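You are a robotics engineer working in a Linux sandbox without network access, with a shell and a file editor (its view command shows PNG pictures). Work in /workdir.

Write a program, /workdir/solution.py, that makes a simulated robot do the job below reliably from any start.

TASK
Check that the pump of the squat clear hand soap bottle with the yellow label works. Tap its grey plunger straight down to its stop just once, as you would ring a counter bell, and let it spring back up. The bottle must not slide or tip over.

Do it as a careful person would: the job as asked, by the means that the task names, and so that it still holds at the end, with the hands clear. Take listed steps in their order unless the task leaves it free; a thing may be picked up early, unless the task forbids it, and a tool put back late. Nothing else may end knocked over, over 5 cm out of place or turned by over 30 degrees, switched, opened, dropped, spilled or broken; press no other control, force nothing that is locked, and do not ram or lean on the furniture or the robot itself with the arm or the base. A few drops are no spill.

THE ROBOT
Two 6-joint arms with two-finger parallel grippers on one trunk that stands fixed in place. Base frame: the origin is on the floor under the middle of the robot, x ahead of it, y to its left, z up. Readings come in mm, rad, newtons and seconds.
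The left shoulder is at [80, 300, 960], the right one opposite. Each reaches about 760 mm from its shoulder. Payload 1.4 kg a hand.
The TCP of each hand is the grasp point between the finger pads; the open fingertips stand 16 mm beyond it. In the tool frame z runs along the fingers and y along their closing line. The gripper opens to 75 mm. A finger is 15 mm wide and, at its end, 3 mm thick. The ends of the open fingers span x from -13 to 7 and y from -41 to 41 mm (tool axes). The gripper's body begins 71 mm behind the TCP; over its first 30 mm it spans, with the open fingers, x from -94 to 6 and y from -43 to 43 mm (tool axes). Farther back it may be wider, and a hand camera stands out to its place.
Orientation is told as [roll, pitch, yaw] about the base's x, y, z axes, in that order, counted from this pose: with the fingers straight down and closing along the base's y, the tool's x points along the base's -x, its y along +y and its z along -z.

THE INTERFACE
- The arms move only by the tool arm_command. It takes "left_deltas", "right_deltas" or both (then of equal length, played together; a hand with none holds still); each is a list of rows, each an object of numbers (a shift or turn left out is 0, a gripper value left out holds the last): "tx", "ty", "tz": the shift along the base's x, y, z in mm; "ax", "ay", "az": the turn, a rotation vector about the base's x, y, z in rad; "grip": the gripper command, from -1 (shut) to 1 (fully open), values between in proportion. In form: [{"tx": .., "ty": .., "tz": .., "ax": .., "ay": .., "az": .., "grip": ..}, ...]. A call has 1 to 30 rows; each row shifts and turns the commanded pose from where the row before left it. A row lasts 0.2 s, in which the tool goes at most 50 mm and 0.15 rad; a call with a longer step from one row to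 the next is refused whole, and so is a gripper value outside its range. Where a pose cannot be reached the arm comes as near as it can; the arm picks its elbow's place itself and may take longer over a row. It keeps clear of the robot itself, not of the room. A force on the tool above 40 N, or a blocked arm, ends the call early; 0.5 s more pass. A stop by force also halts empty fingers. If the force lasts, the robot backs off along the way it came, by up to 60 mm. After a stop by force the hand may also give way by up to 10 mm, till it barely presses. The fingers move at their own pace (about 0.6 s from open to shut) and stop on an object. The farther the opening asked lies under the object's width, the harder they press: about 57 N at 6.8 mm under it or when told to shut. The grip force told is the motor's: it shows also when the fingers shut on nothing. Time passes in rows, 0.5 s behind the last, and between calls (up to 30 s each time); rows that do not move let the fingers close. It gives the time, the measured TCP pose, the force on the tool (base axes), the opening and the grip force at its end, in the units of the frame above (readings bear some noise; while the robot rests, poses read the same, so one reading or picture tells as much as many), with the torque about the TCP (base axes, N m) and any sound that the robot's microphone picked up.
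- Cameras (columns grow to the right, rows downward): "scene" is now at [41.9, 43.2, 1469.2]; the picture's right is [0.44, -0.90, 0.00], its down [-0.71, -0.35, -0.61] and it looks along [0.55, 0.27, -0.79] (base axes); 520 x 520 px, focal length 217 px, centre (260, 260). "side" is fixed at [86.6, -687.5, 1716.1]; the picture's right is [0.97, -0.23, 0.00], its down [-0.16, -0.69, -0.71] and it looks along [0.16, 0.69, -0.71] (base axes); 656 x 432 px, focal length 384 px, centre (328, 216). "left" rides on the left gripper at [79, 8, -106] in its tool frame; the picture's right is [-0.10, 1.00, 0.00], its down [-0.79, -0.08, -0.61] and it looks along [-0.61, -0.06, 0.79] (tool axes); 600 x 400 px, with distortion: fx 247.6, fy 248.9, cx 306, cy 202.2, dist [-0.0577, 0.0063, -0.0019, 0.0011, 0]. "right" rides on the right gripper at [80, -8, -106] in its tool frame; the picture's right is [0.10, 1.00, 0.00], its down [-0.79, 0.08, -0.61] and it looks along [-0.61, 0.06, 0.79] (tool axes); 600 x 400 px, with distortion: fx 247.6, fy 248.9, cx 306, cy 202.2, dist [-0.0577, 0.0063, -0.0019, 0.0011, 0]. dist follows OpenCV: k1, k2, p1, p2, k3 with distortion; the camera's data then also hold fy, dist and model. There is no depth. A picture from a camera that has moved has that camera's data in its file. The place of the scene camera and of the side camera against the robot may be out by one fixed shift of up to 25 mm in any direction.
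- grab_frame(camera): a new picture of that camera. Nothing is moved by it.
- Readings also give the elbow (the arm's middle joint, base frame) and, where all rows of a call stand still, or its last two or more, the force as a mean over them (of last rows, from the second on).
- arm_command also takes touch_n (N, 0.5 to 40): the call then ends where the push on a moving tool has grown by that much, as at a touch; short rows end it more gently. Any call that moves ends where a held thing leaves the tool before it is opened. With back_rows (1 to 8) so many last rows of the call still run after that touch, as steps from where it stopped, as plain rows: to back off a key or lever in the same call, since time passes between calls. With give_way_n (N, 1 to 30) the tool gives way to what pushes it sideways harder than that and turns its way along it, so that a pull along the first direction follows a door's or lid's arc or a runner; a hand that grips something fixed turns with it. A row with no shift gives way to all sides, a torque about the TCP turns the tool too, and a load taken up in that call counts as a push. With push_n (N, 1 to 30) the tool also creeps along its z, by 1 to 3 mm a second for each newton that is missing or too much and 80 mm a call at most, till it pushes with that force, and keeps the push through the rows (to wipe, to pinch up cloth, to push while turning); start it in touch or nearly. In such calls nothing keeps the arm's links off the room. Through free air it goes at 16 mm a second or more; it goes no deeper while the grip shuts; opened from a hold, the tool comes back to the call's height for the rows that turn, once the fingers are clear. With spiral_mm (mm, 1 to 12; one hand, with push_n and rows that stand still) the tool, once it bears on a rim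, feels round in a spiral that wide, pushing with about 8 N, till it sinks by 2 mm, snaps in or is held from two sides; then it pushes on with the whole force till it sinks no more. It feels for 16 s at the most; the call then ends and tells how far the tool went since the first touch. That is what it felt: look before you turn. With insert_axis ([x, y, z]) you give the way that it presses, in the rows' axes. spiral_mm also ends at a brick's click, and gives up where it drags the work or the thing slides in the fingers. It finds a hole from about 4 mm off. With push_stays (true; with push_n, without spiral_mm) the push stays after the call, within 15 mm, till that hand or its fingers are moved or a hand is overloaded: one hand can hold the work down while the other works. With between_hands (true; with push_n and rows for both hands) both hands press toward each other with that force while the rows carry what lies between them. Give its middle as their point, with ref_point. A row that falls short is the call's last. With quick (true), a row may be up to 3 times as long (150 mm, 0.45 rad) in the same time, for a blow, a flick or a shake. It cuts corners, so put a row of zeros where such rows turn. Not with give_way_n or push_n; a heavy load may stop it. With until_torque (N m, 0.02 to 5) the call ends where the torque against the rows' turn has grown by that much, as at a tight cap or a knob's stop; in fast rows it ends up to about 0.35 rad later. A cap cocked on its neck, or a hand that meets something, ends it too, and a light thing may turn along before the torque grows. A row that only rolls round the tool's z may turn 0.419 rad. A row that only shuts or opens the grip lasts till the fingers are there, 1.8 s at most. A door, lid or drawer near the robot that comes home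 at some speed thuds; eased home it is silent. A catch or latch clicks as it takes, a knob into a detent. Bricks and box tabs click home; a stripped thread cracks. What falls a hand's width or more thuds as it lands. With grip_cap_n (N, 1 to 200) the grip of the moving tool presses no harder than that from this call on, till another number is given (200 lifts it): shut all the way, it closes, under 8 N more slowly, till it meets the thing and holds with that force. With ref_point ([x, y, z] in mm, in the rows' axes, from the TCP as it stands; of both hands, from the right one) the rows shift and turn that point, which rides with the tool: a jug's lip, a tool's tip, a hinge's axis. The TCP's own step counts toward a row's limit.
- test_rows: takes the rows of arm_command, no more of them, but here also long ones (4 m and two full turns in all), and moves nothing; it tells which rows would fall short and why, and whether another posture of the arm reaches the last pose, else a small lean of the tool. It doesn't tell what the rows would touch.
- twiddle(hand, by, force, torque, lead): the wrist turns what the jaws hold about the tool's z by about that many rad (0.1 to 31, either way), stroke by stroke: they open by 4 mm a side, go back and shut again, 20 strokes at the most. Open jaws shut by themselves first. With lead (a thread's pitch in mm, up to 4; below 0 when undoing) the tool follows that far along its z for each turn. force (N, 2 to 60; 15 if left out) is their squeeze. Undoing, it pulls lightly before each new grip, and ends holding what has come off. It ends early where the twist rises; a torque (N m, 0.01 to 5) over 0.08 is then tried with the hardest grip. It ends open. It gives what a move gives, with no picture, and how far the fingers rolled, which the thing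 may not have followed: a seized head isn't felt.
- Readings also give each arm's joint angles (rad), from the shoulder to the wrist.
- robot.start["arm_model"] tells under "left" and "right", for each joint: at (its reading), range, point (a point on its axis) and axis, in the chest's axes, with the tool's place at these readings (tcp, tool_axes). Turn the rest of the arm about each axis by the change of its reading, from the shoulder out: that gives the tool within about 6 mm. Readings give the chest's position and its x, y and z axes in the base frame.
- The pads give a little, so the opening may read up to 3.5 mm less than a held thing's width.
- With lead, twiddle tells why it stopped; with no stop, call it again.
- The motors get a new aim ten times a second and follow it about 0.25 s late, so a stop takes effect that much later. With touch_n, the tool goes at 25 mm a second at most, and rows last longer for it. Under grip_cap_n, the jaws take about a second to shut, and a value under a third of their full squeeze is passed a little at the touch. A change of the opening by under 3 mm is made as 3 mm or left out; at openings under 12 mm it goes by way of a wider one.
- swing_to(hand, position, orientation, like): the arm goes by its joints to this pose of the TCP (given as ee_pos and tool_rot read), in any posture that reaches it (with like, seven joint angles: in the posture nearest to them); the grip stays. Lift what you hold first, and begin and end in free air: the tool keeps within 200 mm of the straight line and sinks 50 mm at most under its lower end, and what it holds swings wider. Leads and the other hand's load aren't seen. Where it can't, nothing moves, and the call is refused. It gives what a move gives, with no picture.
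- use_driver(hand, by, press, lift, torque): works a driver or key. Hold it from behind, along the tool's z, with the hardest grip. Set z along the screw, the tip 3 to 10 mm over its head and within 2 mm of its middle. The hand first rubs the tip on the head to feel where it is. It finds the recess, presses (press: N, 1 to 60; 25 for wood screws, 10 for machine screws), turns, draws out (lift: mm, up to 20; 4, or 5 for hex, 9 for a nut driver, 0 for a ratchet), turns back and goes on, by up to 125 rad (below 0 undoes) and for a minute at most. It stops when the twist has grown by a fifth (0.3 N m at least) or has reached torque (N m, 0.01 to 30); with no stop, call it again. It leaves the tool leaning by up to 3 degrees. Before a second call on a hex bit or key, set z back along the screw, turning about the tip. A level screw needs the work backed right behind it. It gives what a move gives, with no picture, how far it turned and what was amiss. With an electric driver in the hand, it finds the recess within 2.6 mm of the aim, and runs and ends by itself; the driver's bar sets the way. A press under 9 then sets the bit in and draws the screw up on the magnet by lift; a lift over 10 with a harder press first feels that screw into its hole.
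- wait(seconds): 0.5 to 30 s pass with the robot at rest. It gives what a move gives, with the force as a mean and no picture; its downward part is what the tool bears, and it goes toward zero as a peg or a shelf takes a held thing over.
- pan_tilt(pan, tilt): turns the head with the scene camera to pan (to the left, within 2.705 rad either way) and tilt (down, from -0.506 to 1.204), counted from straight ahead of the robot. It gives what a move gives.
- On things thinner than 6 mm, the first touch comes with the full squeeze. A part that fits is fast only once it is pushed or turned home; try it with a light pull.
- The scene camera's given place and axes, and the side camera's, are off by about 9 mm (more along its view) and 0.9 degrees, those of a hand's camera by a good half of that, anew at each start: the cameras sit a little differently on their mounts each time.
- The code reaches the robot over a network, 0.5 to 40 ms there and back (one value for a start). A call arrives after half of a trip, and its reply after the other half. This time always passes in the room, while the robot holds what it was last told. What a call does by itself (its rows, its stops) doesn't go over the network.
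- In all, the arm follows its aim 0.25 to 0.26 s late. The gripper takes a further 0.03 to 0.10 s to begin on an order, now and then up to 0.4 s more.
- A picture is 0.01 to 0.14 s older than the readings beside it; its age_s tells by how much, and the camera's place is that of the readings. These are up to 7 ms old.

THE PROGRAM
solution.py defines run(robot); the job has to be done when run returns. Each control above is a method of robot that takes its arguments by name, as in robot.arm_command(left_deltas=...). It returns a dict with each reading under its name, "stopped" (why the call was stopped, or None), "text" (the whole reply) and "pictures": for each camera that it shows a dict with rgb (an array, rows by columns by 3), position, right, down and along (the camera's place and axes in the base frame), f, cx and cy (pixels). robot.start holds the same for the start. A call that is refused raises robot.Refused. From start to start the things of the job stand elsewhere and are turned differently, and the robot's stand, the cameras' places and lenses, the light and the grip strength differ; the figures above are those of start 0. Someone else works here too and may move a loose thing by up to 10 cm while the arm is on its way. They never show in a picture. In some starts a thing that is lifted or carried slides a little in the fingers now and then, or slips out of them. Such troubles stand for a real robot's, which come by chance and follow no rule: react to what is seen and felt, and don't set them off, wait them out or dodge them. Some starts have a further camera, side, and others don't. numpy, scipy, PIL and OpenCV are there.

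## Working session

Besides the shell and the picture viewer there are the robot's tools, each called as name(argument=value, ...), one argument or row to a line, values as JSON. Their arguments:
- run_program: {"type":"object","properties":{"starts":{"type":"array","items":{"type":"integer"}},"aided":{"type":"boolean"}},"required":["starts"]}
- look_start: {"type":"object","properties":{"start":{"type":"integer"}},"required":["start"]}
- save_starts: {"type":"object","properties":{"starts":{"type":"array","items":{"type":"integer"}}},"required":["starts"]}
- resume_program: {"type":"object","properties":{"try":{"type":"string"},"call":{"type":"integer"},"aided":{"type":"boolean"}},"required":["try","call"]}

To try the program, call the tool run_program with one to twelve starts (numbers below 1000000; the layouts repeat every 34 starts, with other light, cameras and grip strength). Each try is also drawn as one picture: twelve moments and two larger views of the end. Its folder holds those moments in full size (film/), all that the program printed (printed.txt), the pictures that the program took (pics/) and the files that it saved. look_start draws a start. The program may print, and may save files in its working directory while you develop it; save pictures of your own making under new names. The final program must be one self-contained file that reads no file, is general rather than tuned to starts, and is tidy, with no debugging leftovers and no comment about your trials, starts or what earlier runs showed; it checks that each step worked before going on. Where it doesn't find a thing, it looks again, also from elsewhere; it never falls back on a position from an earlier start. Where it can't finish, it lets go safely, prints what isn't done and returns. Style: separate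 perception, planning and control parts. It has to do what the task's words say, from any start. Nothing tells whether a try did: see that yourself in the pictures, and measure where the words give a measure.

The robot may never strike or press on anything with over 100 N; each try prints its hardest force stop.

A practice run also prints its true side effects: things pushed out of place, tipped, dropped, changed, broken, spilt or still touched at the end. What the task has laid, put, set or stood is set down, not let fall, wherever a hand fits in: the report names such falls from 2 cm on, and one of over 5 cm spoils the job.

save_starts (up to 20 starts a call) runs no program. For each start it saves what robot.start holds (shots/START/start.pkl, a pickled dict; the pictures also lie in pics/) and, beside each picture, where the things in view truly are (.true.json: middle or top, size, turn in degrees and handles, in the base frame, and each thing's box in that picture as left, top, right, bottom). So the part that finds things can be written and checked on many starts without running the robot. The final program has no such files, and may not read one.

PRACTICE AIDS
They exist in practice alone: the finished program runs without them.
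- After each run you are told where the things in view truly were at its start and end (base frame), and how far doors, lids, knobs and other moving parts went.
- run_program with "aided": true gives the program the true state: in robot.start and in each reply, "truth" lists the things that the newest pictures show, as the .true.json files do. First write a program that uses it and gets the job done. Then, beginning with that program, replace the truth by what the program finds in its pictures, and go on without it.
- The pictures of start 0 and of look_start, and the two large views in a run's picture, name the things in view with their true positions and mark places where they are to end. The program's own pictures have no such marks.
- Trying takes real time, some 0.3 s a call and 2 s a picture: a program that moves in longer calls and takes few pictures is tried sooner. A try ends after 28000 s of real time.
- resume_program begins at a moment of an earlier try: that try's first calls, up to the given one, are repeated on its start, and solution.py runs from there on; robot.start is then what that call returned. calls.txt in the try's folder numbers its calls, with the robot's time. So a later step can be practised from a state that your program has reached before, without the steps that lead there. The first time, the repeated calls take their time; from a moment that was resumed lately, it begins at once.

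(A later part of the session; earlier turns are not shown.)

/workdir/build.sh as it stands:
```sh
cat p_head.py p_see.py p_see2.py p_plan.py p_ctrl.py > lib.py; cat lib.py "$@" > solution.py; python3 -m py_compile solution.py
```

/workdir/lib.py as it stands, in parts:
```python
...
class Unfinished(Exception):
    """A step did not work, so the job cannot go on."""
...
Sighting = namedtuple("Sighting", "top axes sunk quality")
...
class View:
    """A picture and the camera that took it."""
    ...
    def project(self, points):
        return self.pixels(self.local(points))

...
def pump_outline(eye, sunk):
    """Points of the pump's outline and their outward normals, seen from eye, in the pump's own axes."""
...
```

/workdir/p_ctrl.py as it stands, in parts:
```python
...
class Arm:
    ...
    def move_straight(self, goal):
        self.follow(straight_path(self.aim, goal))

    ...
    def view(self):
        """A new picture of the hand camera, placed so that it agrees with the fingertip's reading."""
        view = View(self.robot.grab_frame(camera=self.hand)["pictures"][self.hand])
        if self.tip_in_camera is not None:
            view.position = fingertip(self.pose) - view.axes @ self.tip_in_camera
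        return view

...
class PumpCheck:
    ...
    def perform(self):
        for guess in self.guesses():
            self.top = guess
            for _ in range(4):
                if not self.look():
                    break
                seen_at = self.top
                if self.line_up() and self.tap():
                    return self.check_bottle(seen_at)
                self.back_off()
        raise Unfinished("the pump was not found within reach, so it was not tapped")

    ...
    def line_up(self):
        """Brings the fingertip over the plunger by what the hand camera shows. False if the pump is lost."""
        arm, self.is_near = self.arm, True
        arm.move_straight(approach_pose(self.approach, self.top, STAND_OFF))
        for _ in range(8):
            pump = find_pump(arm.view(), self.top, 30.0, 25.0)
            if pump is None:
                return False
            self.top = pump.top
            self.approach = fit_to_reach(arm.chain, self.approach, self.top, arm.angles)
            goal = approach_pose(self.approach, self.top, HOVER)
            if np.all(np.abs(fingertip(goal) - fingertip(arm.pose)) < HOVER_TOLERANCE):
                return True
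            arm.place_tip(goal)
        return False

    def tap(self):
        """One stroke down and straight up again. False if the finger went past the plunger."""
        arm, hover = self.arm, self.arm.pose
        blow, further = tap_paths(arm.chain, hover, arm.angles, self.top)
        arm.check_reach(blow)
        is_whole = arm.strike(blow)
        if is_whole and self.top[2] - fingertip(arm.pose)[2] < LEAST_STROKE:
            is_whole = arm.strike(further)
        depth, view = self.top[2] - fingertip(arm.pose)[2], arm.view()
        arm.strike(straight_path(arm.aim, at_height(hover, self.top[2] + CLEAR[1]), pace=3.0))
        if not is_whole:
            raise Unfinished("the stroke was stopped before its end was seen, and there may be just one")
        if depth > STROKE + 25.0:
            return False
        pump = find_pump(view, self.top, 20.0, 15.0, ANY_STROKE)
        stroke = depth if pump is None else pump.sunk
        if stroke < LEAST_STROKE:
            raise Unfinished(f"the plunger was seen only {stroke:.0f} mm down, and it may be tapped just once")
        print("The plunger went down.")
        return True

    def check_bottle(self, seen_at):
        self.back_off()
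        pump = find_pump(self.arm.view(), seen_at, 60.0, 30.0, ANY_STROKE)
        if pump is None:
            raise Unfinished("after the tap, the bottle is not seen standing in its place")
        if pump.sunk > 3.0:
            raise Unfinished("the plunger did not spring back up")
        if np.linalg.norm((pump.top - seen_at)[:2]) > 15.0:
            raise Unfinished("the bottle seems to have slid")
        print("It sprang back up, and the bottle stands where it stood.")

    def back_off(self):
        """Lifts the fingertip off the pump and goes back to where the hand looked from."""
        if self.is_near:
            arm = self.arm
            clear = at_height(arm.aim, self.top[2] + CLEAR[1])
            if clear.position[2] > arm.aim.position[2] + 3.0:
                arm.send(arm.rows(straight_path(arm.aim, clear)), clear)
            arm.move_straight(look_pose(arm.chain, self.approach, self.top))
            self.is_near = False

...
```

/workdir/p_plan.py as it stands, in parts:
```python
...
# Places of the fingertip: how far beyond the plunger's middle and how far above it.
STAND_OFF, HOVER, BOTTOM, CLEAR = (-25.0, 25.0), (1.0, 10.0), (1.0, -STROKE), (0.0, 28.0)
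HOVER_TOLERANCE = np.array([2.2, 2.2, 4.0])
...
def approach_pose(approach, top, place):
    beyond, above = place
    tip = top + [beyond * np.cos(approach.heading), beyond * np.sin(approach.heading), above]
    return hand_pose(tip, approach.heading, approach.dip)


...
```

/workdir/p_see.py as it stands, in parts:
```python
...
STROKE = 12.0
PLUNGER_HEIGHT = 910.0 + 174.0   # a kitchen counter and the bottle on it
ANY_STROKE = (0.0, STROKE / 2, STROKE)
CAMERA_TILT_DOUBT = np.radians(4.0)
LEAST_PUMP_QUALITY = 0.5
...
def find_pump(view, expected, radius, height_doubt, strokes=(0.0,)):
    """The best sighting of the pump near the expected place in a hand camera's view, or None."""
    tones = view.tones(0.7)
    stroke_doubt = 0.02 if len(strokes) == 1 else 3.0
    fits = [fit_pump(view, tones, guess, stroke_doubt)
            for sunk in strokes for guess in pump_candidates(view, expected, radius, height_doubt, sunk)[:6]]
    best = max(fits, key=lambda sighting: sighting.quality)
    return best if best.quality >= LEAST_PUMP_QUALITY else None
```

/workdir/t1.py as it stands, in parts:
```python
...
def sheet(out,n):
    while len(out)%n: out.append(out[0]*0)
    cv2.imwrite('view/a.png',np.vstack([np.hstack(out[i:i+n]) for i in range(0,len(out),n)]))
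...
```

run_program(
  starts=[6,1,2,3,4,5,7,9],
)

```text
start 6: the program ran to its end; ended at 42 s after 38 calls; force stops 0; side effects: none; picture: runs/015_start6/film.png
truly, at the start (base frame, mm): grey hand soap pump middle [643.0, 19.0, 1074.0], slid to -0.0 (shut 0.0, open 12.0); hand soap bottle middle [645.0, 20.0, 980.0], turned -76.0 degrees; odds drawer middle [507.0, 174.0, 748.0], slid to 0.0 (shut 0.0, open 400.0); utensil drawer middle [507.0, -373.0, 748.0], slid to 0.0 (shut 0.0, open 400.0)
truly, at the end (base frame, mm): grey hand soap pump middle [643.0, 19.0, 1074.0], slid to -0.0 (shut 0.0, open 12.0); hand soap bottle middle [645.0, 20.0, 980.0], turned -76.0 degrees; utensil drawer middle [507.0, -373.0, 748.0], slid to 0.0 (shut 0.0, open 400.0)
truly, parts that move: grey hand soap pump slides from 0 (shut) to 12 (open) mm: -0 at the start, -0 to 11.3 on the way, -0 at the end; odds drawer slides from 0 (shut) to 400 (open) mm: 0 at the start, 0 to 0 on the way, 0 at the end; utensil drawer slides from 0 (shut) to 400 (open) mm: 0 at the start, 0 to 0 on the way, 0 at the end
The plunger went down.
Not done: the plunger did not spring back up
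r160 q0.67[ 646   21 1083] | r30 q0.48[-27   3  26] | r160 q0.66[ 647   24 1082] | r30 q0.57[-24   6  24] | r30 q0.75[-1 -2  8] | HIT l hd23 n3 d12.8 xy[ 1.  -0.8] Fz10 | up 1.00s | r20 q0.66 s10.9[ -2  -1 -10] | r60 q0.69 s14.6[ 651   21 1081]

start 1: the program ran to its end; ended at 31 s after 33 calls; force stops 0; side effects: none; picture: runs/015_start1/film.png
truly, at the start (base frame, mm): grey hand soap pump middle [500.0, 87.0, 1074.0], slid to -0.0 (shut 0.0, open 12.0); hand soap bottle middle [499.0, 85.0, 980.0], turned 165.0 degrees; odds drawer middle [507.0, 174.0, 748.0], slid to 0.0 (shut 0.0, open 400.0); utensil drawer middle [507.0, -373.0, 748.0], slid to 0.0 (shut 0.0, open 400.0)
truly, at the end (base frame, mm): grey hand soap pump middle [500.0, 87.0, 1074.0], slid to -0.0 (shut 0.0, open 12.0); hand soap bottle middle [499.0, 85.0, 980.0], turned 165.0 degrees; utensil drawer middle [507.0, -373.0, 748.0], slid to 0.0 (shut 0.0, open 400.0)
truly, parts that move: grey hand soap pump slides from 0 (shut) to 12 (open) mm: -0 at the start, -0 to 12 on the way, -0 at the end; odds drawer slides from 0 (shut) to 400 (open) mm: 0 at the start, 0 to 0 on the way, 0 at the end; utensil drawer slides from 0 (shut) to 400 (open) mm: 0 at the start, 0 to 0 on the way, 0 at the end
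The plunger went down.
It sprang back up, and the bottle stands where it stood.
r160 q0.78[ 499   77 1093] | r30 q0.58[-26  -1  30] | r30 q0.70[-2 -4  7] | r30 q0.72[2 0 8] | HIT l hd25 n3 d15.3 xy[-2.2 -1.5] Fz13 | up 1.10s | r20 q0.69 s10.3[-5  2 -9] | r60 q0.73 s0.2[ 499   78 1093]

start 2: the program ran to its end; ended at 32 s after 35 calls; force stops 0; side effects: none; picture: runs/015_start2/film.png
truly, at the start (base frame, mm): grey hand soap pump middle [498.0, -20.0, 1074.0], slid to -0.0 (shut 0.0, open 12.0); hand soap bottle middle [499.0, -18.0, 980.0], turned -37.0 degrees; utensil drawer middle [657.0, -323.0, 748.0], slid to 0.0 (shut 0.0, open 400.0); odds drawer middle [657.0, 224.0, 748.0], slid to 0.0 (shut 0.0, open 400.0)
truly, at the end (base frame, mm): grey hand soap pump middle [498.0, -20.0, 1074.0], slid to -0.0 (shut 0.0, open 12.0); hand soap bottle middle [499.0, -18.0, 980.0], turned -37.0 degrees; odds drawer middle [657.0, 224.0, 748.0], slid to 0.0 (shut 0.0, open 400.0)
truly, parts that move: grey hand soap pump slides from 0 (shut) to 12 (open) mm: -0 at the start, -0 to 12 on the way, -0 at the end; utensil drawer slides from 0 (shut) to 400 (open) mm: 0 at the start, 0 to 0 on the way, 0 at the end; odds drawer slides from 0 (shut) to 400 (open) mm: 0 at the start, 0 to 0 on the way, 0 at the end
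The plunger went down.
It sprang back up, and the bottle stands where it stood.
r160 q0.76[ 504  -23 1075] | r30 q0.71[-26  -4  20] | r30 q0.70[-2  0  6] | r30 q0.75[2 0 9] | HIT r hd-20 n3 d12.8 xy[-0.9  1.9] Fz12 | up 1.00s | r20 q0.77 s11.2[ -3  -3 -11] | r60 q0.77 s0.9[ 504  -25 1076]

start 3: the program ran to its end; ended at 34 s after 41 calls; force stops 0; side effects: none; picture: runs/015_start3/film.png
truly, at the start (base frame, mm): grey hand soap pump middle [531.0, 35.0, 1074.0], slid to -0.0 (shut 0.0, open 12.0); hand soap bottle middle [532.0, 37.0, 980.0], turned -20.0 degrees; odds drawer middle [507.0, 174.0, 748.0], slid to 0.0 (shut 0.0, open 400.0); utensil drawer middle [507.0, -373.0, 748.0], slid to 0.0 (shut 0.0, open 400.0)
truly, at the end (base frame, mm): grey hand soap pump middle [531.0, 35.0, 1074.0], slid to -0.0 (shut 0.0, open 12.0); hand soap bottle middle [532.0, 37.0, 980.0], turned -20.0 degrees; utensil drawer middle [507.0, -373.0, 748.0], slid to 0.0 (shut 0.0, open 400.0)
truly, parts that move: grey hand soap pump slides from 0 (shut) to 12 (open) mm: -0 at the start, -0 to 12 on the way, -0 at the end; odds drawer slides from 0 (shut) to 400 (open) mm: 0 at the start, 0 to 0 on the way, 0 at the end; utensil drawer slides from 0 (shut) to 400 (open) mm: 0 at the start, 0 to 0 on the way, 0 at the end
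The plunger went down.
It sprang back up, and the bottle stands where it stood.
r160 q0.81[ 531   32 1089] | r30 q0.52[-27   4  28] | r30 q0.67[-1 -4  9] | r30 q0.72[2 1 9] | HIT l hd26 n3 d14.7 xy[ 0.5 -0.6] Fz10 | up 1.00s | r20 q0.66 s12.0[  1   0 -10] | r60 q0.80 s0.2[ 531   35 1089]

start 4: the program ran to its end; ended at 31 s after 33 calls; force stops 0; side effects: none; picture: runs/015_start4/film.png
truly, at the start (base frame, mm): grey hand soap pump middle [513.0, 28.0, 1074.0], slid to -0.0 (shut 0.0, open 12.0); hand soap bottle middle [511.0, 27.0, 980.0], turned 109.0 degrees; utensil drawer middle [607.0, -373.0, 748.0], slid to 0.0 (shut 0.0, open 400.0); odds drawer middle [607.0, 174.0, 748.0], slid to 0.0 (shut 0.0, open 400.0)
truly, at the end (base frame, mm): grey hand soap pump middle [513.0, 28.0, 1074.0], slid to -0.0 (shut 0.0, open 12.0); hand soap bottle middle [511.0, 27.0, 980.0], turned 109.0 degrees; utensil drawer middle [607.0, -373.0, 748.0], slid to 0.0 (shut 0.0, open 400.0)
truly, parts that move: grey hand soap pump slides from 0 (shut) to 12 (open) mm: -0 at the start, -0 to 12 on the way, -0 at the end; utensil drawer slides from 0 (shut) to 400 (open) mm: 0 at the start, 0 to 0 on the way, 0 at the end; odds drawer slides from 0 (shut) to 400 (open) mm: 0 at the start, 0 to 0 on the way, 0 at the end
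The plunger went down.
It sprang back up, and the bottle stands where it stood.
r160 q0.84[ 512   23 1094] | r30 q0.59[-22   1  27] | r30 q0.66[ 0 -3 10] | r30 q0.68[ 1  0 10] | HIT l hd25 n3 d14.6 xy[-1.4 -1.9] Fz11 | up 0.90s | r20 q0.63 s11.5[ 1  1 -9] | r60 q0.84 s-0.2[ 513   27 1096]

start 5: the program ran to its end; ended at 29 s after 32 calls; force stops 0; side effects: none; picture: runs/015_start5/film.png
truly, at the start (base frame, mm): grey hand soap pump middle [516.0, -136.0, 1074.0], slid to -0.0 (shut 0.0, open 12.0); hand soap bottle middle [514.0, -136.0, 980.0], turned 98.0 degrees; utensil drawer middle [557.0, -373.0, 748.0], slid to 0.0 (shut 0.0, open 400.0); odds drawer middle [557.0, 174.0, 748.0], slid to 0.0 (shut 0.0, open 400.0)
truly, at the end (base frame, mm): grey hand soap pump middle [517.0, -136.0, 1074.0], slid to -0.0 (shut 0.0, open 12.0); hand soap bottle middle [514.0, -136.0, 980.0], turned 98.0 degrees; odds drawer middle [557.0, 174.0, 748.0], slid to 0.0 (shut 0.0, open 400.0)
truly, parts that move: grey hand soap pump slides from 0 (shut) to 12 (open) mm: -0 at the start, -0 to 12 on the way, -0 at the end; utensil drawer slides from 0 (shut) to 400 (open) mm: 0 at the start, 0 to 0 on the way, 0 at the end; odds drawer slides from 0 (shut) to 400 (open) mm: 0 at the start, 0 to 0 on the way, 0 at the end
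The plunger went down.
It sprang back up, and the bottle stands where it stood.
r160 q0.79[ 515 -136 1095] | r30 q0.62[-22  -4  27] | r30 q0.67[ 0  2 13] | HIT r hd-32 n3 d13.9 xy[-0.8  4.4] Fz13 | up 0.90s | r20 q0.66 s12.1[ -1   3 -10] | r60 q0.78 s0.4[ 516 -139 1095]

start 7: the program ran to its end; ended at 85 s after 82 calls; force stops 0; side effects: none; picture: runs/015_start7/film.png
truly, at the start (base frame, mm): grey hand soap pump middle [594.0, 47.0, 1074.0], slid to -0.0 (shut 0.0, open 12.0); hand soap bottle middle [596.0, 47.0, 980.0], turned -101.0 degrees; odds drawer middle [507.0, 174.0, 748.0], slid to 0.0 (shut 0.0, open 400.0); utensil drawer middle [507.0, -373.0, 748.0], slid to 0.0 (shut 0.0, open 400.0)
truly, at the end (base frame, mm): grey hand soap pump middle [594.0, 47.0, 1074.0], slid to -0.0 (shut 0.0, open 12.0); hand soap bottle middle [596.0, 47.0, 980.0], turned -101.0 degrees; utensil drawer middle [507.0, -373.0, 748.0], slid to 0.0 (shut 0.0, open 400.0)
truly, parts that move: grey hand soap pump slides from 0 (shut) to 12 (open) mm: -0 at the start, -0 to 12 on the way, -0 at the end; odds drawer slides from 0 (shut) to 400 (open) mm: 0 at the start, 0 to 0 on the way, 0 at the end; utensil drawer slides from 0 (shut) to 400 (open) mm: 0 at the start, 0 to 0 on the way, 0 at the end
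The plunger went down.
It sprang back up, and the bottle stands where it stood.
r160 q0.72[ 596   34 1107] | r30 q0.30[-16  29  -3] | r160 q0.73[ 596   39 1106] | r30 q0.37[-39 -20  12] | r160 q0.79[ 596   39 1107] | r30 q0.45[-47 -19  12] | r160 q0.78[ 596   39 1107] | r30 q0.36[-41 -20  13] | r160 q0.75[ 595   34 1107] | r30 q0.52[-25  -7  38] | r30 q0.50[ 8 -4 17] | r30 q0.72[2 2 7] | HIT l hd26 n3 d15.9 xy[0.9 0.1] Fz9 | up 1.00s | r20 q0.61 s12.6[  2   4 -11] | r60 q0.72 s-0.4[ 594   39 1105]

start 9: the program ran to its end; ended at 30 s after 35 calls; force stops 0; side effects: none; picture: runs/015_start9/film.png
truly, at the start (base frame, mm): grey hand soap pump middle [542.0, -162.0, 1074.0], slid to -0.0 (shut 0.0, open 12.0); hand soap bottle middle [541.0, -160.0, 980.0], turned 19.0 degrees; utensil drawer middle [557.0, -373.0, 748.0], slid to 0.0 (shut 0.0, open 400.0); odds drawer middle [557.0, 174.0, 748.0], slid to 0.0 (shut 0.0, open 400.0)
truly, at the end (base frame, mm): grey hand soap pump middle [542.0, -162.0, 1074.0], slid to -0.0 (shut 0.0, open 12.0); hand soap bottle middle [541.0, -160.0, 980.0], turned 19.0 degrees; odds drawer middle [557.0, 174.0, 748.0], slid to 0.0 (shut 0.0, open 400.0)
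truly, parts that move: grey hand soap pump slides from 0 (shut) to 12 (open) mm: -0 at the start, -0 to 12 on the way, -0 at the end; utensil drawer slides from 0 (shut) to 400 (open) mm: 0 at the start, 0 to 0 on the way, 0 at the end; odds drawer slides from 0 (shut) to 400 (open) mm: 0 at the start, 0 to 0 on the way, 0 at the end
The plunger went down.
It sprang back up, and the bottle stands where it stood.
r160 q0.77[ 541 -158 1087] | r30 q0.59[-33  -8  28] | r30 q0.71[ 0  4 10] | r30 q0.62[2 0 9] | HIT r hd-36 n3 d14.4 xy[-0.6  1.9] Fz12 | up 1.00s | r20 q0.69 s12.1[ -2   1 -11] | r60 q0.86 s-0.2[ 540 -160 1086]
```

```bash
cd /workdir && cat t1.py | head -60; cat t4.py; ls runs/015_start7
```

```text
import pickle,sys,time,lib
from lib import *
np.set_printoptions(suppress=True,precision=1,linewidth=200)
def draw(v,s,txt,k=3,w=55,up=25,dn=140):
    P,N=pump_outline((v.position-s.top)@s.axes,s.sunk); uv=v.project(s.top+P@s.axes.T); c=np.int32(uv.mean(0))
    im=cv2.copyMakeBorder(v.rgb.astype(np.uint8)[:,:,::-1],200,200,200,200,0); o=c-[w,85]
    im=cv2.resize(im[o[1]+200:o[1]+370,o[0]+200:o[0]+200+2*w],None,fx=k,fy=k,interpolation=cv2.INTER_CUBIC)
    for u in uv: cv2.circle(im,tuple(np.int32(np.round((u-o+.5)*k-.5))),1,(0,0,255),-1)
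    im=im[::-1,::-1].copy(); cv2.putText(im,txt,(3,15),0,.5,(0,255,255),1); return im
def sheet(out,n):
    while len(out)%n: out.append(out[0]*0)
    cv2.imwrite('view/a.png',np.vstack([np.hstack(out[i:i+n]) for i in range(0,len(out),n)]))
if __name__=='__main__':
  out=[]; keep=[]
  for s in range(10):
    st,log=pickle.load(open(f'runs/007_start{s}/log.pkl','rb')); top=np.array([t for t in st['truth'] if 'pump' in t['name']][0]['handles'][0])
    for tag,h,r,rd in log:
        if tag not in('look','hover','clear','after'): continue
        v=View(r['pictures'][h]); t0=time.time()
        c=pump_candidates(v,top,130 if tag=='look' else 45,40); t1=time.time(); f=fit_pump(v,c[0])
        far=[x for x in c if np.linalg.norm(v.project(x.top)-v.project(c[0].top))>12]
        print(s,tag,'%.2f %.2f q %.2f'%(c[0].quality,far[0].quality if far else 0,f.quality),c[0].top-top,f.top-top,np.degrees(Rotation.from_matrix(f.axes).as_rotvec()),'%.1f %.1f'%(t1-t0,time.time()-t1))
        keep.append((v,f))
        if tag in('look','hover') and s<6: out.append(draw(v,f,f'{s} {tag}'))
  sheet(out,6); pickle.dump(keep,open('fits.pkl','wb'))
from t1 import *
lib.LEAST_PUMP_QUALITY=-1
def pose(rd,h): return Pose(np.array(rd[h+'_ee_pos']),tool_axes(*rd[h+'_tool_rot']))
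out=[]; keep=[]
for s in range(1,10):
    st,log=pickle.load(open(f'runs/007_start{s}/log.pkl','rb')); top=np.array([t for t in st['truth'] if 'pump' in t['name']][0]['handles'][0])
    L={t:(View(r['pictures'][h]),pose(rd,h),r) for t,h,r,rd in log}; h=log[0][1]
    tip=find_fingertip([View(st['pictures'][h]),L['travel'][0],L['open'][0]],L['open'][1]); line=f'{s}'
    for tag in('look','clear','hover','after','bottom'):
        v,p,r=L[tag]; t=v.position+v.axes@tip; fw=unit(p.axes[:,2]*[1,1,0]); B=np.array([fw,np.cross(UP,fw),UP])
        f=find_pump(v,top,130 if tag=='look' else 35,30,(0,6,12) if tag in('bottom','after') else (0,))
        line+=f' | {tag[0]} q{f.quality:.2f} '+(f's{f.sunk:.1f}' if tag in('bottom','after') else '')+(str(B@f.axes.T@(t-f.top)) if tag=='bottom' else str(np.round(B@(f.top-t+fingertip(p)-top))))
    v=L['look'][0]; side=np.cross(UP,unit(top-v.position))
    print(line,'neg',[round(float(find_pump(L[k][0],top+d*side,35,30).quality),2) for k in('look','hover') for d in(-90,90)])
calls.txt
film
film.png
log.pkl
pics
printed.txt
solution.py
```

```bash
cd /workdir && cat > v1.py <<'EOF'
from t1 import *
def load(path):
    L=pickle.load(open(path,'rb'))
    for e in L:
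        v=View.__new__(View); v.__dict__.update(e['view']); v.rgb=v.rgb.astype(np.float32); e['v']=v; e['f']=Sighting(*e['fit'])
    return L
def full(e,f=None,txt=''):
    v=e['v']; s=f or e['f']; im=v.rgb.astype(np.uint8)[:,:,::-1].copy()
    P,N=pump_outline((v.position-s.top)@s.axes,s.sunk); uv=v.project(s.top+P@s.axes.T)
    for u in uv[::2]: cv2.circle(im,tuple(np.int32(np.round(u))),0,(0,0,255),-1)
    im=im[::-1,::-1].copy(); cv2.putText(im,'%s r%d q%.2f s%.1f'%(txt,e['radius'],s.quality,s.sunk),(3,15),0,.5,(0,255,255),1); return im
if __name__=='__main__':
    out=[]
    for a in sys.argv[1:]:
        p,idx=a.split(':'); L=load(f'runs/{p}/log.pkl')
        out+=[full(L[int(i)],txt=p+':'+i) for i in idx.split(',')]
    sheet(out,3)
EOF
python3 v1.py 015_start7:0,1,9,10 015_start6:1,6
```

```text
(no output)
```

View /workdir/view/a.png

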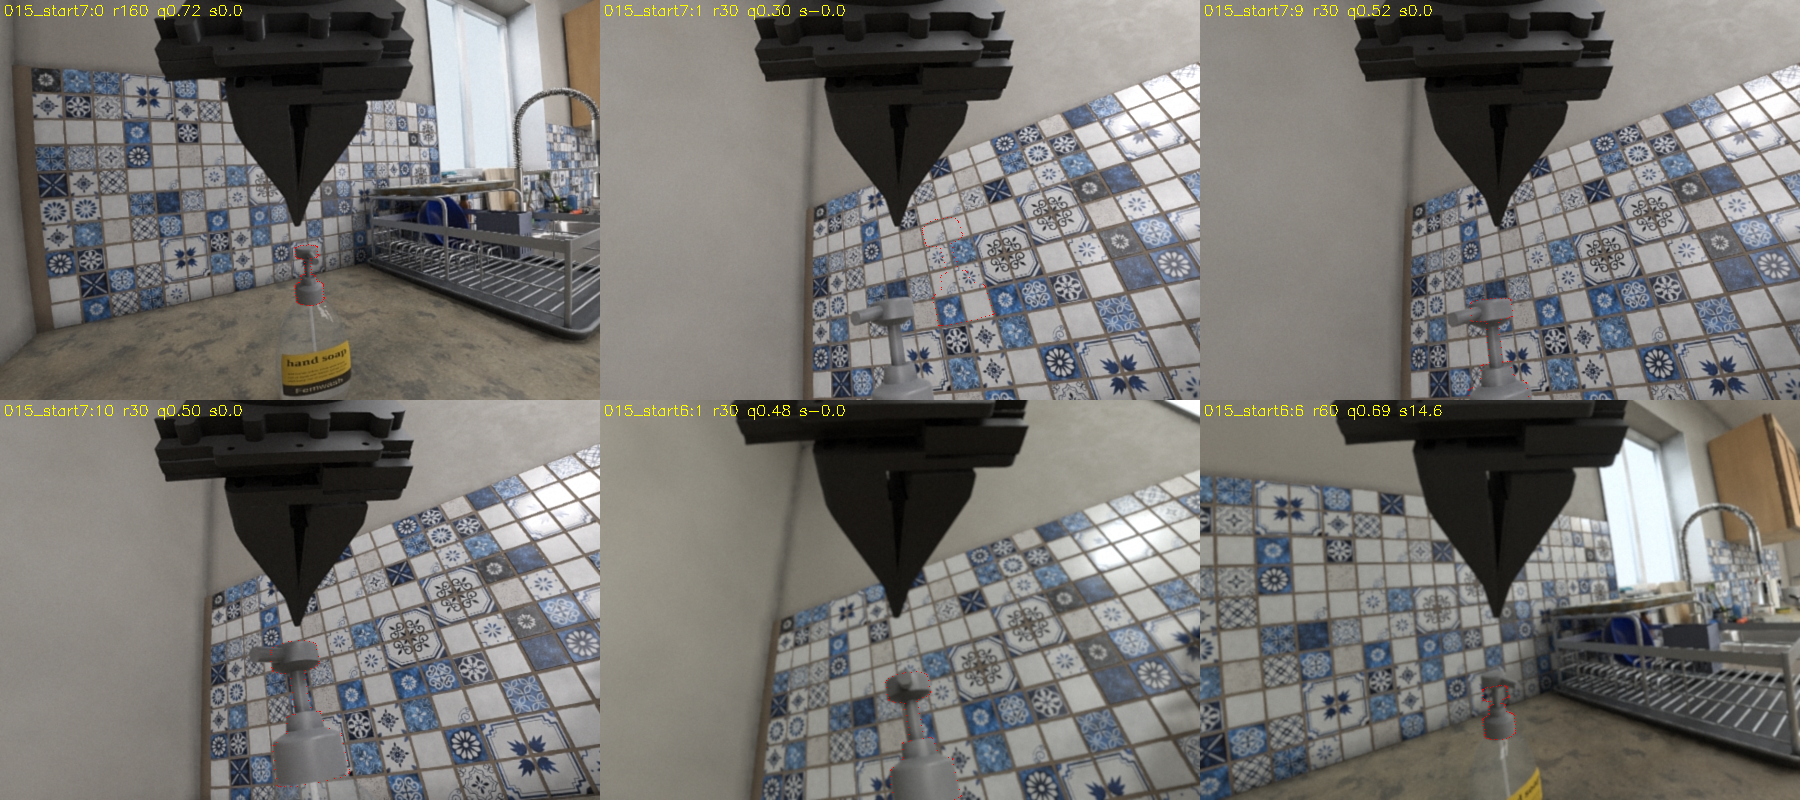

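```bash
cd /workdir && python3 - <<'EOF'
s=open('p_plan.py').read()
s=s.replace("STAND_OFF, HOVER, BOTTOM, CLEAR = (-25.0, 25.0)","STAND_OFF, HOVER, BOTTOM, CLEAR = (-52.0, 17.0)")
open('p_plan.py','w').write(s)
s=open('p_see.py').read()
s=s.replace('''    """The best sighting of the pump near the expected place in a hand camera's view, or None."""''','''    """The best sighting of the pump near the expected place in a hand camera's view, or None.

    The strokes tell how far the plunger may be down, the likeliest first.
    """''')
s=s.replace('''    best = max(fits, key=lambda sighting: sighting.quality)
''','''    best = max(fits, key=lambda sighting: sighting.quality - 0.006 * abs(sighting.sunk - strokes[0]))
''')
s=s.replace('''ANY_STROKE = (0.0, STROKE / 2, STROKE)
''','''RISING_STROKES = (STROKE, STROKE / 2, 0.0)
''').replace("RISING_STROKES = (STROKE, STROKE / 2, 0.0)","LIKELY_UP, LIKELY_DOWN = (0.0, STROKE / 2, STROKE), (STROKE, STROKE / 2, 0.0)")
open('p_see.py','w').write(s)
s=open('p_ctrl.py').read()
s=s.replace('''                seen_at = self.top
                if self.line_up() and self.tap():
                    return self.check_bottle(seen_at)
''','''                if self.line_up() and self.tap():
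                    return self.check_bottle()
''')
s=s.replace('''        arm, self.is_near = self.arm, True
        arm.move_straight(approach_pose(self.approach, self.top, STAND_OFF))
        for _ in range(8):
            pump = find_pump(arm.view(), self.top, 30.0, 25.0)
            if pump is None:
                return False
''','''        arm, first_seen, self.is_near = self.arm, self.top, True
        arm.move_straight(approach_pose(self.approach, self.top, STAND_OFF))
        for _ in range(8):
            pump = find_pump(arm.view(), self.top, 30.0, 25.0)
            if pump is None or np.linalg.norm(pump.top - first_seen) > 40.0:
                return False
''')
s=s.replace("20.0, 15.0, ANY_STROKE)","20.0, 15.0, LIKELY_DOWN)")
i=s.index('    def check_bottle'); j=s.index('    def back_off')
s=s[:i]+'''    def check_bottle(self):
        """Checks that the plunger is up again and the bottle in its place, from farther back if need be."""
        self.arm.move_straight(approach_pose(self.approach, self.top, STAND_OFF))
        pump = find_pump(self.arm.view(), self.top, 40.0, 25.0, LIKELY_UP)
        self.back_off()
        if pump is None or pump.sunk > 3.0:
            pump = find_pump(self.arm.view(), self.top, 60.0, 30.0, LIKELY_UP)
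        if pump is None:
            raise Unfinished("after the tap, the bottle is not seen standing in its place")
        if pump.sunk > 3.0:
            raise Unfinished("the plunger did not spring back up")
        if np.linalg.norm((pump.top - self.top)[:2]) > 20.0:
            raise Unfinished("the bottle seems to have slid")
        print("It sprang back up, and the bottle stands where it stood.")

'''+s[j:]
open('p_ctrl.py','w').write(s)
EOF
sh build.sh hook.py
```

```text
(no output)
```

run_program(
  starts=[10,11,12,13,14,15,16,17,18,19,40,41],
)

```text
start 10: the program ran to its end; ended at 34 s after 40 calls; force stops 0; side effects: none; picture: runs/016_start10/film.png
truly, at the start (base frame, mm): grey hand soap pump middle [566.0, 13.0, 1074.0], slid to -0.0 (shut 0.0, open 12.0); hand soap bottle middle [567.0, 15.0, 980.0], turned -24.0 degrees; utensil drawer middle [707.0, -373.0, 748.0], slid to 0.0 (shut 0.0, open 400.0); odds drawer middle [707.0, 174.0, 748.0], slid to 0.0 (shut 0.0, open 400.0)
truly, at the end (base frame, mm): grey hand soap pump middle [566.0, 13.0, 1074.0], slid to -0.0 (shut 0.0, open 12.0); hand soap bottle middle [567.0, 15.0, 980.0], turned -24.0 degrees; utensil drawer middle [707.0, -373.0, 748.0], slid to 0.0 (shut 0.0, open 400.0)
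truly, parts that move: grey hand soap pump slides from 0 (shut) to 12 (open) mm: -0 at the start, -0 to 11.8 on the way, -0 at the end; utensil drawer slides from 0 (shut) to 400 (open) mm: 0 at the start, 0 to 0 on the way, 0 at the end; odds drawer slides from 0 (shut) to 400 (open) mm: 0 at the start, 0 to 0 on the way, 0 at the end
The plunger went down.
It sprang back up, and the bottle stands where it stood.
r160 q0.84[ 564   12 1088] | r30 q0.61[-59   2  27] | r30 q0.75[-1 -4  5] | r30 q0.52[ 2 -1 10] | HIT l hd22 n3 d13.5 xy[-0.1 -0.9] Fz8 | up 0.90s | r20 q0.63 s11.8[ -1   1 -10] | r40 q0.63 s0.3[-48   0  14]

start 11: the program ran to its end; ended at 34 s after 38 calls; force stops 0; side effects: none; picture: runs/016_start11/film.png
truly, at the start (base frame, mm): grey hand soap pump middle [580.0, 96.0, 1074.0], slid to -0.0 (shut 0.0, open 12.0); hand soap bottle middle [580.0, 98.0, 980.0], turned 8.0 degrees; odds drawer middle [507.0, 224.0, 748.0], slid to 0.0 (shut 0.0, open 400.0); utensil drawer middle [507.0, -323.0, 748.0], slid to 0.0 (shut 0.0, open 400.0)
truly, at the end (base frame, mm): grey hand soap pump middle [580.0, 96.0, 1074.0], slid to -0.0 (shut 0.0, open 12.0); hand soap bottle middle [580.0, 98.0, 980.0], turned 8.0 degrees; utensil drawer middle [507.0, -323.0, 748.0], slid to 0.0 (shut 0.0, open 400.0)
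truly, parts that move: grey hand soap pump slides from 0 (shut) to 12 (open) mm: -0 at the start, -0 to 11.6 on the way, -0 at the end; odds drawer slides from 0 (shut) to 400 (open) mm: 0 at the start, 0 to 0 on the way, 0 at the end; utensil drawer slides from 0 (shut) to 400 (open) mm: 0 at the start, 0 to 0 on the way, 0 at the end
The plunger went down.
It sprang back up, and the bottle stands where it stood.
r160 q0.83[ 581   96 1088] | r30 q0.53[-53   2  21] | r30 q0.64[ 0 -2  4] | r30 q0.68[0 0 9] | HIT l hd31 n3 d13.8 xy[-0.2 -2.3] Fz10 | up 1.20s | r20 q0.71 s12.0[  1   0 -10] | r40 q0.66 s0.2[-48  -4  11]

start 12: the program ran to its end; ended at 38 s after 38 calls; force stops 0; side effects: none; picture: runs/016_start12/film.png
truly, at the start (base frame, mm): grey hand soap pump middle [530.0, -1.0, 1074.0], slid to -0.0 (shut 0.0, open 12.0); hand soap bottle middle [531.0, -3.0, 980.0], turned -153.0 degrees; odds drawer middle [507.0, 374.0, 748.0], slid to 0.0 (shut 0.0, open 400.0)
truly, at the end (base frame, mm): grey hand soap pump middle [530.0, -1.0, 1074.0], slid to -0.0 (shut 0.0, open 12.0); hand soap bottle middle [531.0, -3.0, 980.0], turned -153.0 degrees; odds drawer middle [507.0, 374.0, 748.0], slid to 0.0 (shut 0.0, open 400.0)
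truly, parts that move: grey hand soap pump slides from 0 (shut) to 12 (open) mm: -0 at the start, -0 to 12 on the way, -0 at the end; odds drawer slides from 0 (shut) to 400 (open) mm: 0 at the start, 0 to 0 on the way, 0 at the end; utensil drawer slides from 0 (shut) to 400 (open) mm: 0 at the start, 0 to 0 on the way, 0 at the end
The plunger went down.
It sprang back up, and the bottle stands where it stood.
r160 q0.82[ 530   -1 1091] | r30 q0.65[-53  -4  23] | r30 q0.66[-4  3 10] | r30 q0.66[ 2  0 10] | HIT r hd-20 n3 d14.3 xy[-1.8  0.8] Fz9 | up 0.90s | r20 q0.70 s12.6[  0  -1 -11] | r40 q0.64 s0.5[-47   3  14]

start 13: the program ran to its end; ended at 31 s after 34 calls; force stops 0; side effects: none; picture: runs/016_start13/film.png
truly, at the start (base frame, mm): grey hand soap pump middle [476.0, 79.0, 1074.0], slid to -0.0 (shut 0.0, open 12.0); hand soap bottle middle [474.0, 77.0, 980.0], turned 142.0 degrees; odds drawer middle [507.0, 174.0, 748.0], slid to 0.0 (shut 0.0, open 400.0); utensil drawer middle [507.0, -373.0, 748.0], slid to 0.0 (shut 0.0, open 400.0)
truly, at the end (base frame, mm): grey hand soap pump middle [476.0, 79.0, 1074.0], slid to -0.0 (shut 0.0, open 12.0); hand soap bottle middle [474.0, 77.0, 980.0], turned 142.0 degrees; utensil drawer middle [507.0, -373.0, 748.0], slid to 0.0 (shut 0.0, open 400.0)
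truly, parts that move: grey hand soap pump slides from 0 (shut) to 12 (open) mm: -0 at the start, -0 to 12 on the way, -0 at the end; odds drawer slides from 0 (shut) to 400 (open) mm: 0 at the start, 0 to 0 on the way, 0 at the end; utensil drawer slides from 0 (shut) to 400 (open) mm: 0 at the start, 0 to 0 on the way, 0 at the end
The plunger went down.
It sprang back up, and the bottle stands where it stood.
r160 q0.71[ 473   69 1090] | r30 q0.52[-49  -2  26] | r30 q0.63[-5 -4 11] | r30 q0.63[ 1  0 10] | HIT l hd19 n3 d14.3 xy[-3.5 -1.7] Fz12 | up 1.10s | r20 q0.62 s11.5[ -4   1 -11] | r40 q0.56 s1.1[-46  -3  17]

start 14: the program ran to its end; ended at 33 s after 30 calls; force stops 0; side effects: none; picture: runs/016_start14/film.png
truly, at the start (base frame, mm): grey hand soap pump middle [615.0, -7.0, 1074.0], slid to -0.0 (shut 0.0, open 12.0); hand soap bottle middle [615.0, -9.0, 980.0], turned 173.0 degrees; odds drawer middle [507.0, 174.0, 748.0], slid to 0.0 (shut 0.0, open 400.0); utensil drawer middle [507.0, -373.0, 748.0], slid to 0.0 (shut 0.0, open 400.0)
truly, at the end (base frame, mm): grey hand soap pump middle [615.0, -7.0, 1074.0], slid to -0.0 (shut 0.0, open 12.0); hand soap bottle middle [615.0, -9.0, 980.0], turned 173.0 degrees; utensil drawer middle [507.0, -373.0, 748.0], slid to 0.0 (shut 0.0, open 400.0)
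truly, parts that move: grey hand soap pump slides from 0 (shut) to 12 (open) mm: -0 at the start, -0 to 11.9 on the way, -0 at the end; odds drawer slides from 0 (shut) to 400 (open) mm: 0 at the start, 0 to 0 on the way, 0 at the end; utensil drawer slides from 0 (shut) to 400 (open) mm: 0 at the start, 0 to 0 on the way, 0 at the end
The plunger went down.
It sprang back up, and the bottle stands where it stood.
r160 q0.87[ 619   -7 1085] | r30 q0.67[-44   0  18] | r30 q0.80[-2  0 12] | r30 q0.79[ 0  0 10] | HIT l hd23 n3 d13.1 xy[ 0.3 -1.2] Fz11 | up 1.00s | r20 q0.79 s12.2[  0   0 -11] | r40 q0.72 s0.7[-48  -5   7]

start 15: the program ran to its end; ended at 36 s after 42 calls; force stops 0; side effects: none; picture: runs/016_start15/film.png
truly, at the start (base frame, mm): grey hand soap pump middle [621.0, 92.0, 1074.0], slid to -0.0 (shut 0.0, open 12.0); hand soap bottle middle [621.0, 90.0, 980.0], turned -171.0 degrees; odds drawer middle [507.0, 174.0, 748.0], slid to 0.0 (shut 0.0, open 400.0); utensil drawer middle [507.0, -373.0, 748.0], slid to 0.0 (shut 0.0, open 400.0)
truly, at the end (base frame, mm): grey hand soap pump middle [621.0, 92.0, 1074.0], slid to -0.0 (shut 0.0, open 12.0); hand soap bottle middle [621.0, 90.0, 980.0], turned -171.0 degrees; utensil drawer middle [507.0, -373.0, 748.0], slid to 0.0 (shut 0.0, open 400.0)
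truly, parts that move: grey hand soap pump slides from 0 (shut) to 12 (open) mm: -0 at the start, -0 to 11.6 on the way, -0 at the end; odds drawer slides from 0 (shut) to 400 (open) mm: 0 at the start, 0 to 0 on the way, 0 at the end; utensil drawer slides from 0 (shut) to 400 (open) mm: 0 at the start, 0 to 0 on the way, 0 at the end
The plunger went down.
It sprang back up, and the bottle stands where it stood.
r160 q0.83[ 621   90 1090] | r30 q0.66[-51   4  22] | r30 q0.69[-2 -2 16] | r30 q0.62[ 0 -1  8] | HIT l hd31 n3 d13.9 xy[-0.3 -3. ] Fz11 | up 1.00s | r20 q0.73 s12.2[  3   0 -10] | r40 q0.67 s0.7[-46  -2   9]

start 16: the program ran to its end; ended at 70 s after 73 calls; force stops 0; side effects: none; picture: runs/016_start16/film.png
truly, at the start (base frame, mm): grey hand soap pump middle [583.0, 58.0, 1074.0], slid to -0.0 (shut 0.0, open 12.0); hand soap bottle middle [586.0, 58.0, 980.0], turned -94.0 degrees; utensil drawer middle [557.0, -373.0, 748.0], slid to 0.0 (shut 0.0, open 400.0); odds drawer middle [557.0, 174.0, 748.0], slid to 0.0 (shut 0.0, open 400.0)
truly, at the end (base frame, mm): grey hand soap pump middle [584.0, 58.0, 1074.0], slid to -0.0 (shut 0.0, open 12.0); hand soap bottle middle [586.0, 58.0, 980.0], turned -94.0 degrees; utensil drawer middle [557.0, -373.0, 748.0], slid to 0.0 (shut 0.0, open 400.0)
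truly, parts that move: grey hand soap pump slides from 0 (shut) to 12 (open) mm: -0 at the start, -0 to 12 on the way, -0 at the end; utensil drawer slides from 0 (shut) to 400 (open) mm: 0 at the start, 0 to 0 on the way, 0 at the end; odds drawer slides from 0 (shut) to 400 (open) mm: 0 at the start, 0 to 0 on the way, 0 at the end
The plunger went down.
It sprang back up, and the bottle stands where it stood.
r160 q0.80[ 584   49 1102] | r30 q0.49[-55  20  -3] | r160 q0.80[ 587   51 1102] | r30 q0.43[-49  34  -3] | r160 q0.81[ 587   52 1102] | r30 q0.44[-48  34  -4] | r160 q0.78[ 586   52 1102] | r30 q0.59[-49   1  30] | r30 q0.65[-3 -4 11] | r30 q0.66[ 0  0 10] | HIT l hd27 n3 d15.3 xy[-0.4 -1.4] Fz10 | up 0.90s | r20 q0.75 s12.4[ -1   1 -11] | r40 q0.54 s0.6[-46   1  10]

start 17: the program ran to its end; ended at 35 s after 42 calls; force stops 0; side effects: none; picture: runs/016_start17/film.png
truly, at the start (base frame, mm): grey hand soap pump middle [507.0, 11.0, 1074.0], slid to -0.0 (shut 0.0, open 12.0); hand soap bottle middle [506.0, 9.0, 980.0], turned 158.0 degrees; utensil drawer middle [607.0, -373.0, 748.0], slid to 0.0 (shut 0.0, open 400.0); odds drawer middle [607.0, 174.0, 748.0], slid to 0.0 (shut 0.0, open 400.0)
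truly, at the end (base frame, mm): grey hand soap pump middle [507.0, 11.0, 1074.0], slid to -0.0 (shut 0.0, open 12.0); hand soap bottle middle [506.0, 9.0, 980.0], turned 158.0 degrees; utensil drawer middle [607.0, -373.0, 748.0], slid to 0.0 (shut 0.0, open 400.0)
truly, parts that move: grey hand soap pump slides from 0 (shut) to 12 (open) mm: -0 at the start, -0 to 12 on the way, -0 at the end; utensil drawer slides from 0 (shut) to 400 (open) mm: 0 at the start, 0 to 0 on the way, 0 at the end; odds drawer slides from 0 (shut) to 400 (open) mm: 0 at the start, 0 to 0 on the way, 0 at the end
The plunger went down.
It sprang back up, and the bottle stands where it stood.
r160 q0.75[ 505    4 1093] | r30 q0.72[-51   0  26] | r30 q0.67[-1 -3  7] | r30 q0.68[ 2  0 10] | HIT l hd18 n3 d15.2 xy[-2.  -0.7] Fz9 | up 0.90s | r20 q0.60 s12.5[  2   4 -10] | r40 q0.67 s0.4[-47  -1  14]

start 18: the program ran to its end; ended at 28 s after 31 calls; force stops 0; side effects: none; picture: runs/016_start18/film.png
truly, at the start (base frame, mm): grey hand soap pump middle [506.0, 162.0, 1074.0], slid to -0.0 (shut 0.0, open 12.0); hand soap bottle middle [506.0, 165.0, 980.0], turned 5.0 degrees; utensil drawer middle [557.0, -373.0, 748.0], slid to 0.0 (shut 0.0, open 400.0); odds drawer middle [557.0, 174.0, 748.0], slid to 0.0 (shut 0.0, open 400.0)
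truly, at the end (base frame, mm): grey hand soap pump middle [506.0, 163.0, 1074.0], slid to -0.0 (shut 0.0, open 12.0); hand soap bottle middle [506.0, 165.0, 980.0], turned 5.0 degrees; utensil drawer middle [557.0, -373.0, 748.0], slid to 0.0 (shut 0.0, open 400.0)
truly, parts that move: grey hand soap pump slides from 0 (shut) to 12 (open) mm: -0 at the start, -0 to 12 on the way, -0 at the end; utensil drawer slides from 0 (shut) to 400 (open) mm: 0 at the start, 0 to 0 on the way, 0 at the end; odds drawer slides from 0 (shut) to 400 (open) mm: 0 at the start, 0 to 0 on the way, 0 at the end
The plunger went down.
It sprang back up, and the bottle stands where it stood.
r160 q0.93[ 505  167 1075] | r30 q0.63[-55   4  20] | r30 q0.66[-1  0 10] | HIT l hd31 n3 d13.0 xy[ 1.4 -1.3] Fz12 | up 1.00s | r20 q0.70 s13.0[  0  -1 -10] | r40 q0.74 s0.4[-48  -4  17]

start 19: the program ran to its end; ended at 34 s after 37 calls; force stops 0; side effects: none; picture: runs/016_start19/film.png
truly, at the start (base frame, mm): grey hand soap pump middle [526.0, 13.0, 1074.0], slid to -0.0 (shut 0.0, open 12.0); hand soap bottle middle [526.0, 15.0, 980.0], turned -8.0 degrees; odds drawer middle [507.0, 174.0, 748.0], slid to 0.0 (shut 0.0, open 400.0); utensil drawer middle [507.0, -373.0, 748.0], slid to 0.0 (shut 0.0, open 400.0)
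truly, at the end (base frame, mm): grey hand soap pump middle [526.0, 13.0, 1074.0], slid to -0.0 (shut 0.0, open 12.0); hand soap bottle middle [526.0, 15.0, 980.0], turned -8.0 degrees; utensil drawer middle [507.0, -373.0, 748.0], slid to 0.0 (shut 0.0, open 400.0)
truly, parts that move: grey hand soap pump slides from 0 (shut) to 12 (open) mm: -0 at the start, -0 to 12 on the way, -0 at the end; odds drawer slides from 0 (shut) to 400 (open) mm: 0 at the start, 0 to 0 on the way, 0 at the end; utensil drawer slides from 0 (shut) to 400 (open) mm: 0 at the start, 0 to 0 on the way, 0 at the end
The plunger went down.
Not done: the bottle seems to have slid
r160 q0.84[ 526   20 1073] | r30 q0.51[-68 -24  11] | r30 q0.68[ 6 31 10] | r30 q0.60[4 2 8] | r30 q0.68[ 0 -1 12] | HIT l hd21 n3 d13.0 xy[-2.1 -0. ] Fz8 | up 1.00s | r20 q0.82 s12.3[ -3   2 -11] | r40 q0.51 s0.6[-42  37  -4]

start 40: the program ran to its end; ended at 38 s after 42 calls; force stops 0; side effects: none; picture: runs/016_start40/film.png
truly, at the start (base frame, mm): grey hand soap pump middle [643.0, 19.0, 1074.0], slid to -0.0 (shut 0.0, open 12.0); hand soap bottle middle [645.0, 20.0, 980.0], turned -76.0 degrees; odds drawer middle [507.0, 174.0, 748.0], slid to 0.0 (shut 0.0, open 400.0); utensil drawer middle [507.0, -373.0, 748.0], slid to 0.0 (shut 0.0, open 400.0)
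truly, at the end (base frame, mm): grey hand soap pump middle [643.0, 19.0, 1074.0], slid to -0.0 (shut 0.0, open 12.0); hand soap bottle middle [645.0, 20.0, 980.0], turned -75.0 degrees; utensil drawer middle [507.0, -373.0, 748.0], slid to 0.0 (shut 0.0, open 400.0)
truly, parts that move: grey hand soap pump slides from 0 (shut) to 12 (open) mm: -0 at the start, -0 to 11.1 on the way, -0 at the end; odds drawer slides from 0 (shut) to 400 (open) mm: 0 at the start, 0 to 0 on the way, 0 at the end; utensil drawer slides from 0 (shut) to 400 (open) mm: 0 at the start, 0 to 0 on the way, 0 at the end
The plunger went down.
It sprang back up, and the bottle stands where it stood.
r160 q0.74[ 646   21 1082] | r30 q0.60[-52   4  18] | r30 q0.75[-2 -2  9] | r30 q0.82[ 1  1 11] | HIT l hd23 n3 d13.0 xy[-0.7 -3.1] Fz7 | up 1.00s | r20 q0.78 s11.3[  0   2 -10] | r40 q0.73 s0.4[-50  -2   9]

start 41: the program ran to its end; ended at 37 s after 45 calls; force stops 0; side effects: none; picture: runs/016_start41/film.png
truly, at the start (base frame, mm): grey hand soap pump middle [594.0, 47.0, 1074.0], slid to -0.0 (shut 0.0, open 12.0); hand soap bottle middle [596.0, 47.0, 980.0], turned -101.0 degrees; odds drawer middle [507.0, 174.0, 748.0], slid to 0.0 (shut 0.0, open 400.0); utensil drawer middle [507.0, -373.0, 748.0], slid to 0.0 (shut 0.0, open 400.0)
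truly, at the end (base frame, mm): grey hand soap pump middle [594.0, 47.0, 1074.0], slid to -0.0 (shut 0.0, open 12.0); hand soap bottle middle [596.0, 47.0, 980.0], turned -101.0 degrees; utensil drawer middle [507.0, -373.0, 748.0], slid to 0.0 (shut 0.0, open 400.0)
truly, parts that move: grey hand soap pump slides from 0 (shut) to 12 (open) mm: -0 at the start, -0 to 11.8 on the way, -0 at the end; odds drawer slides from 0 (shut) to 400 (open) mm: 0 at the start, 0 to 0 on the way, 0 at the end; utensil drawer slides from 0 (shut) to 400 (open) mm: 0 at the start, 0 to 0 on the way, 0 at the end
The plunger went down.
It sprang back up, and the bottle stands where it stood.
r160 q0.72[ 594   37 1105] | r30 q0.60[-46  -3  32] | r30 q0.71[-1 -5  7] | r30 q0.70[1 1 5] | r30 q0.61[ 1  1 11] | HIT l hd26 n3 d15.2 xy[-1.3 -0.1] Fz10 | up 0.90s | r20 q0.73 s12.1[  0   2 -10] | r40 q0.60 s0.2[-51  -2   8]
```

```bash
cd /workdir && python3 v1.py 016_start16:1,3,7 016_start19:1,2,6
```

```text
(no output)
```

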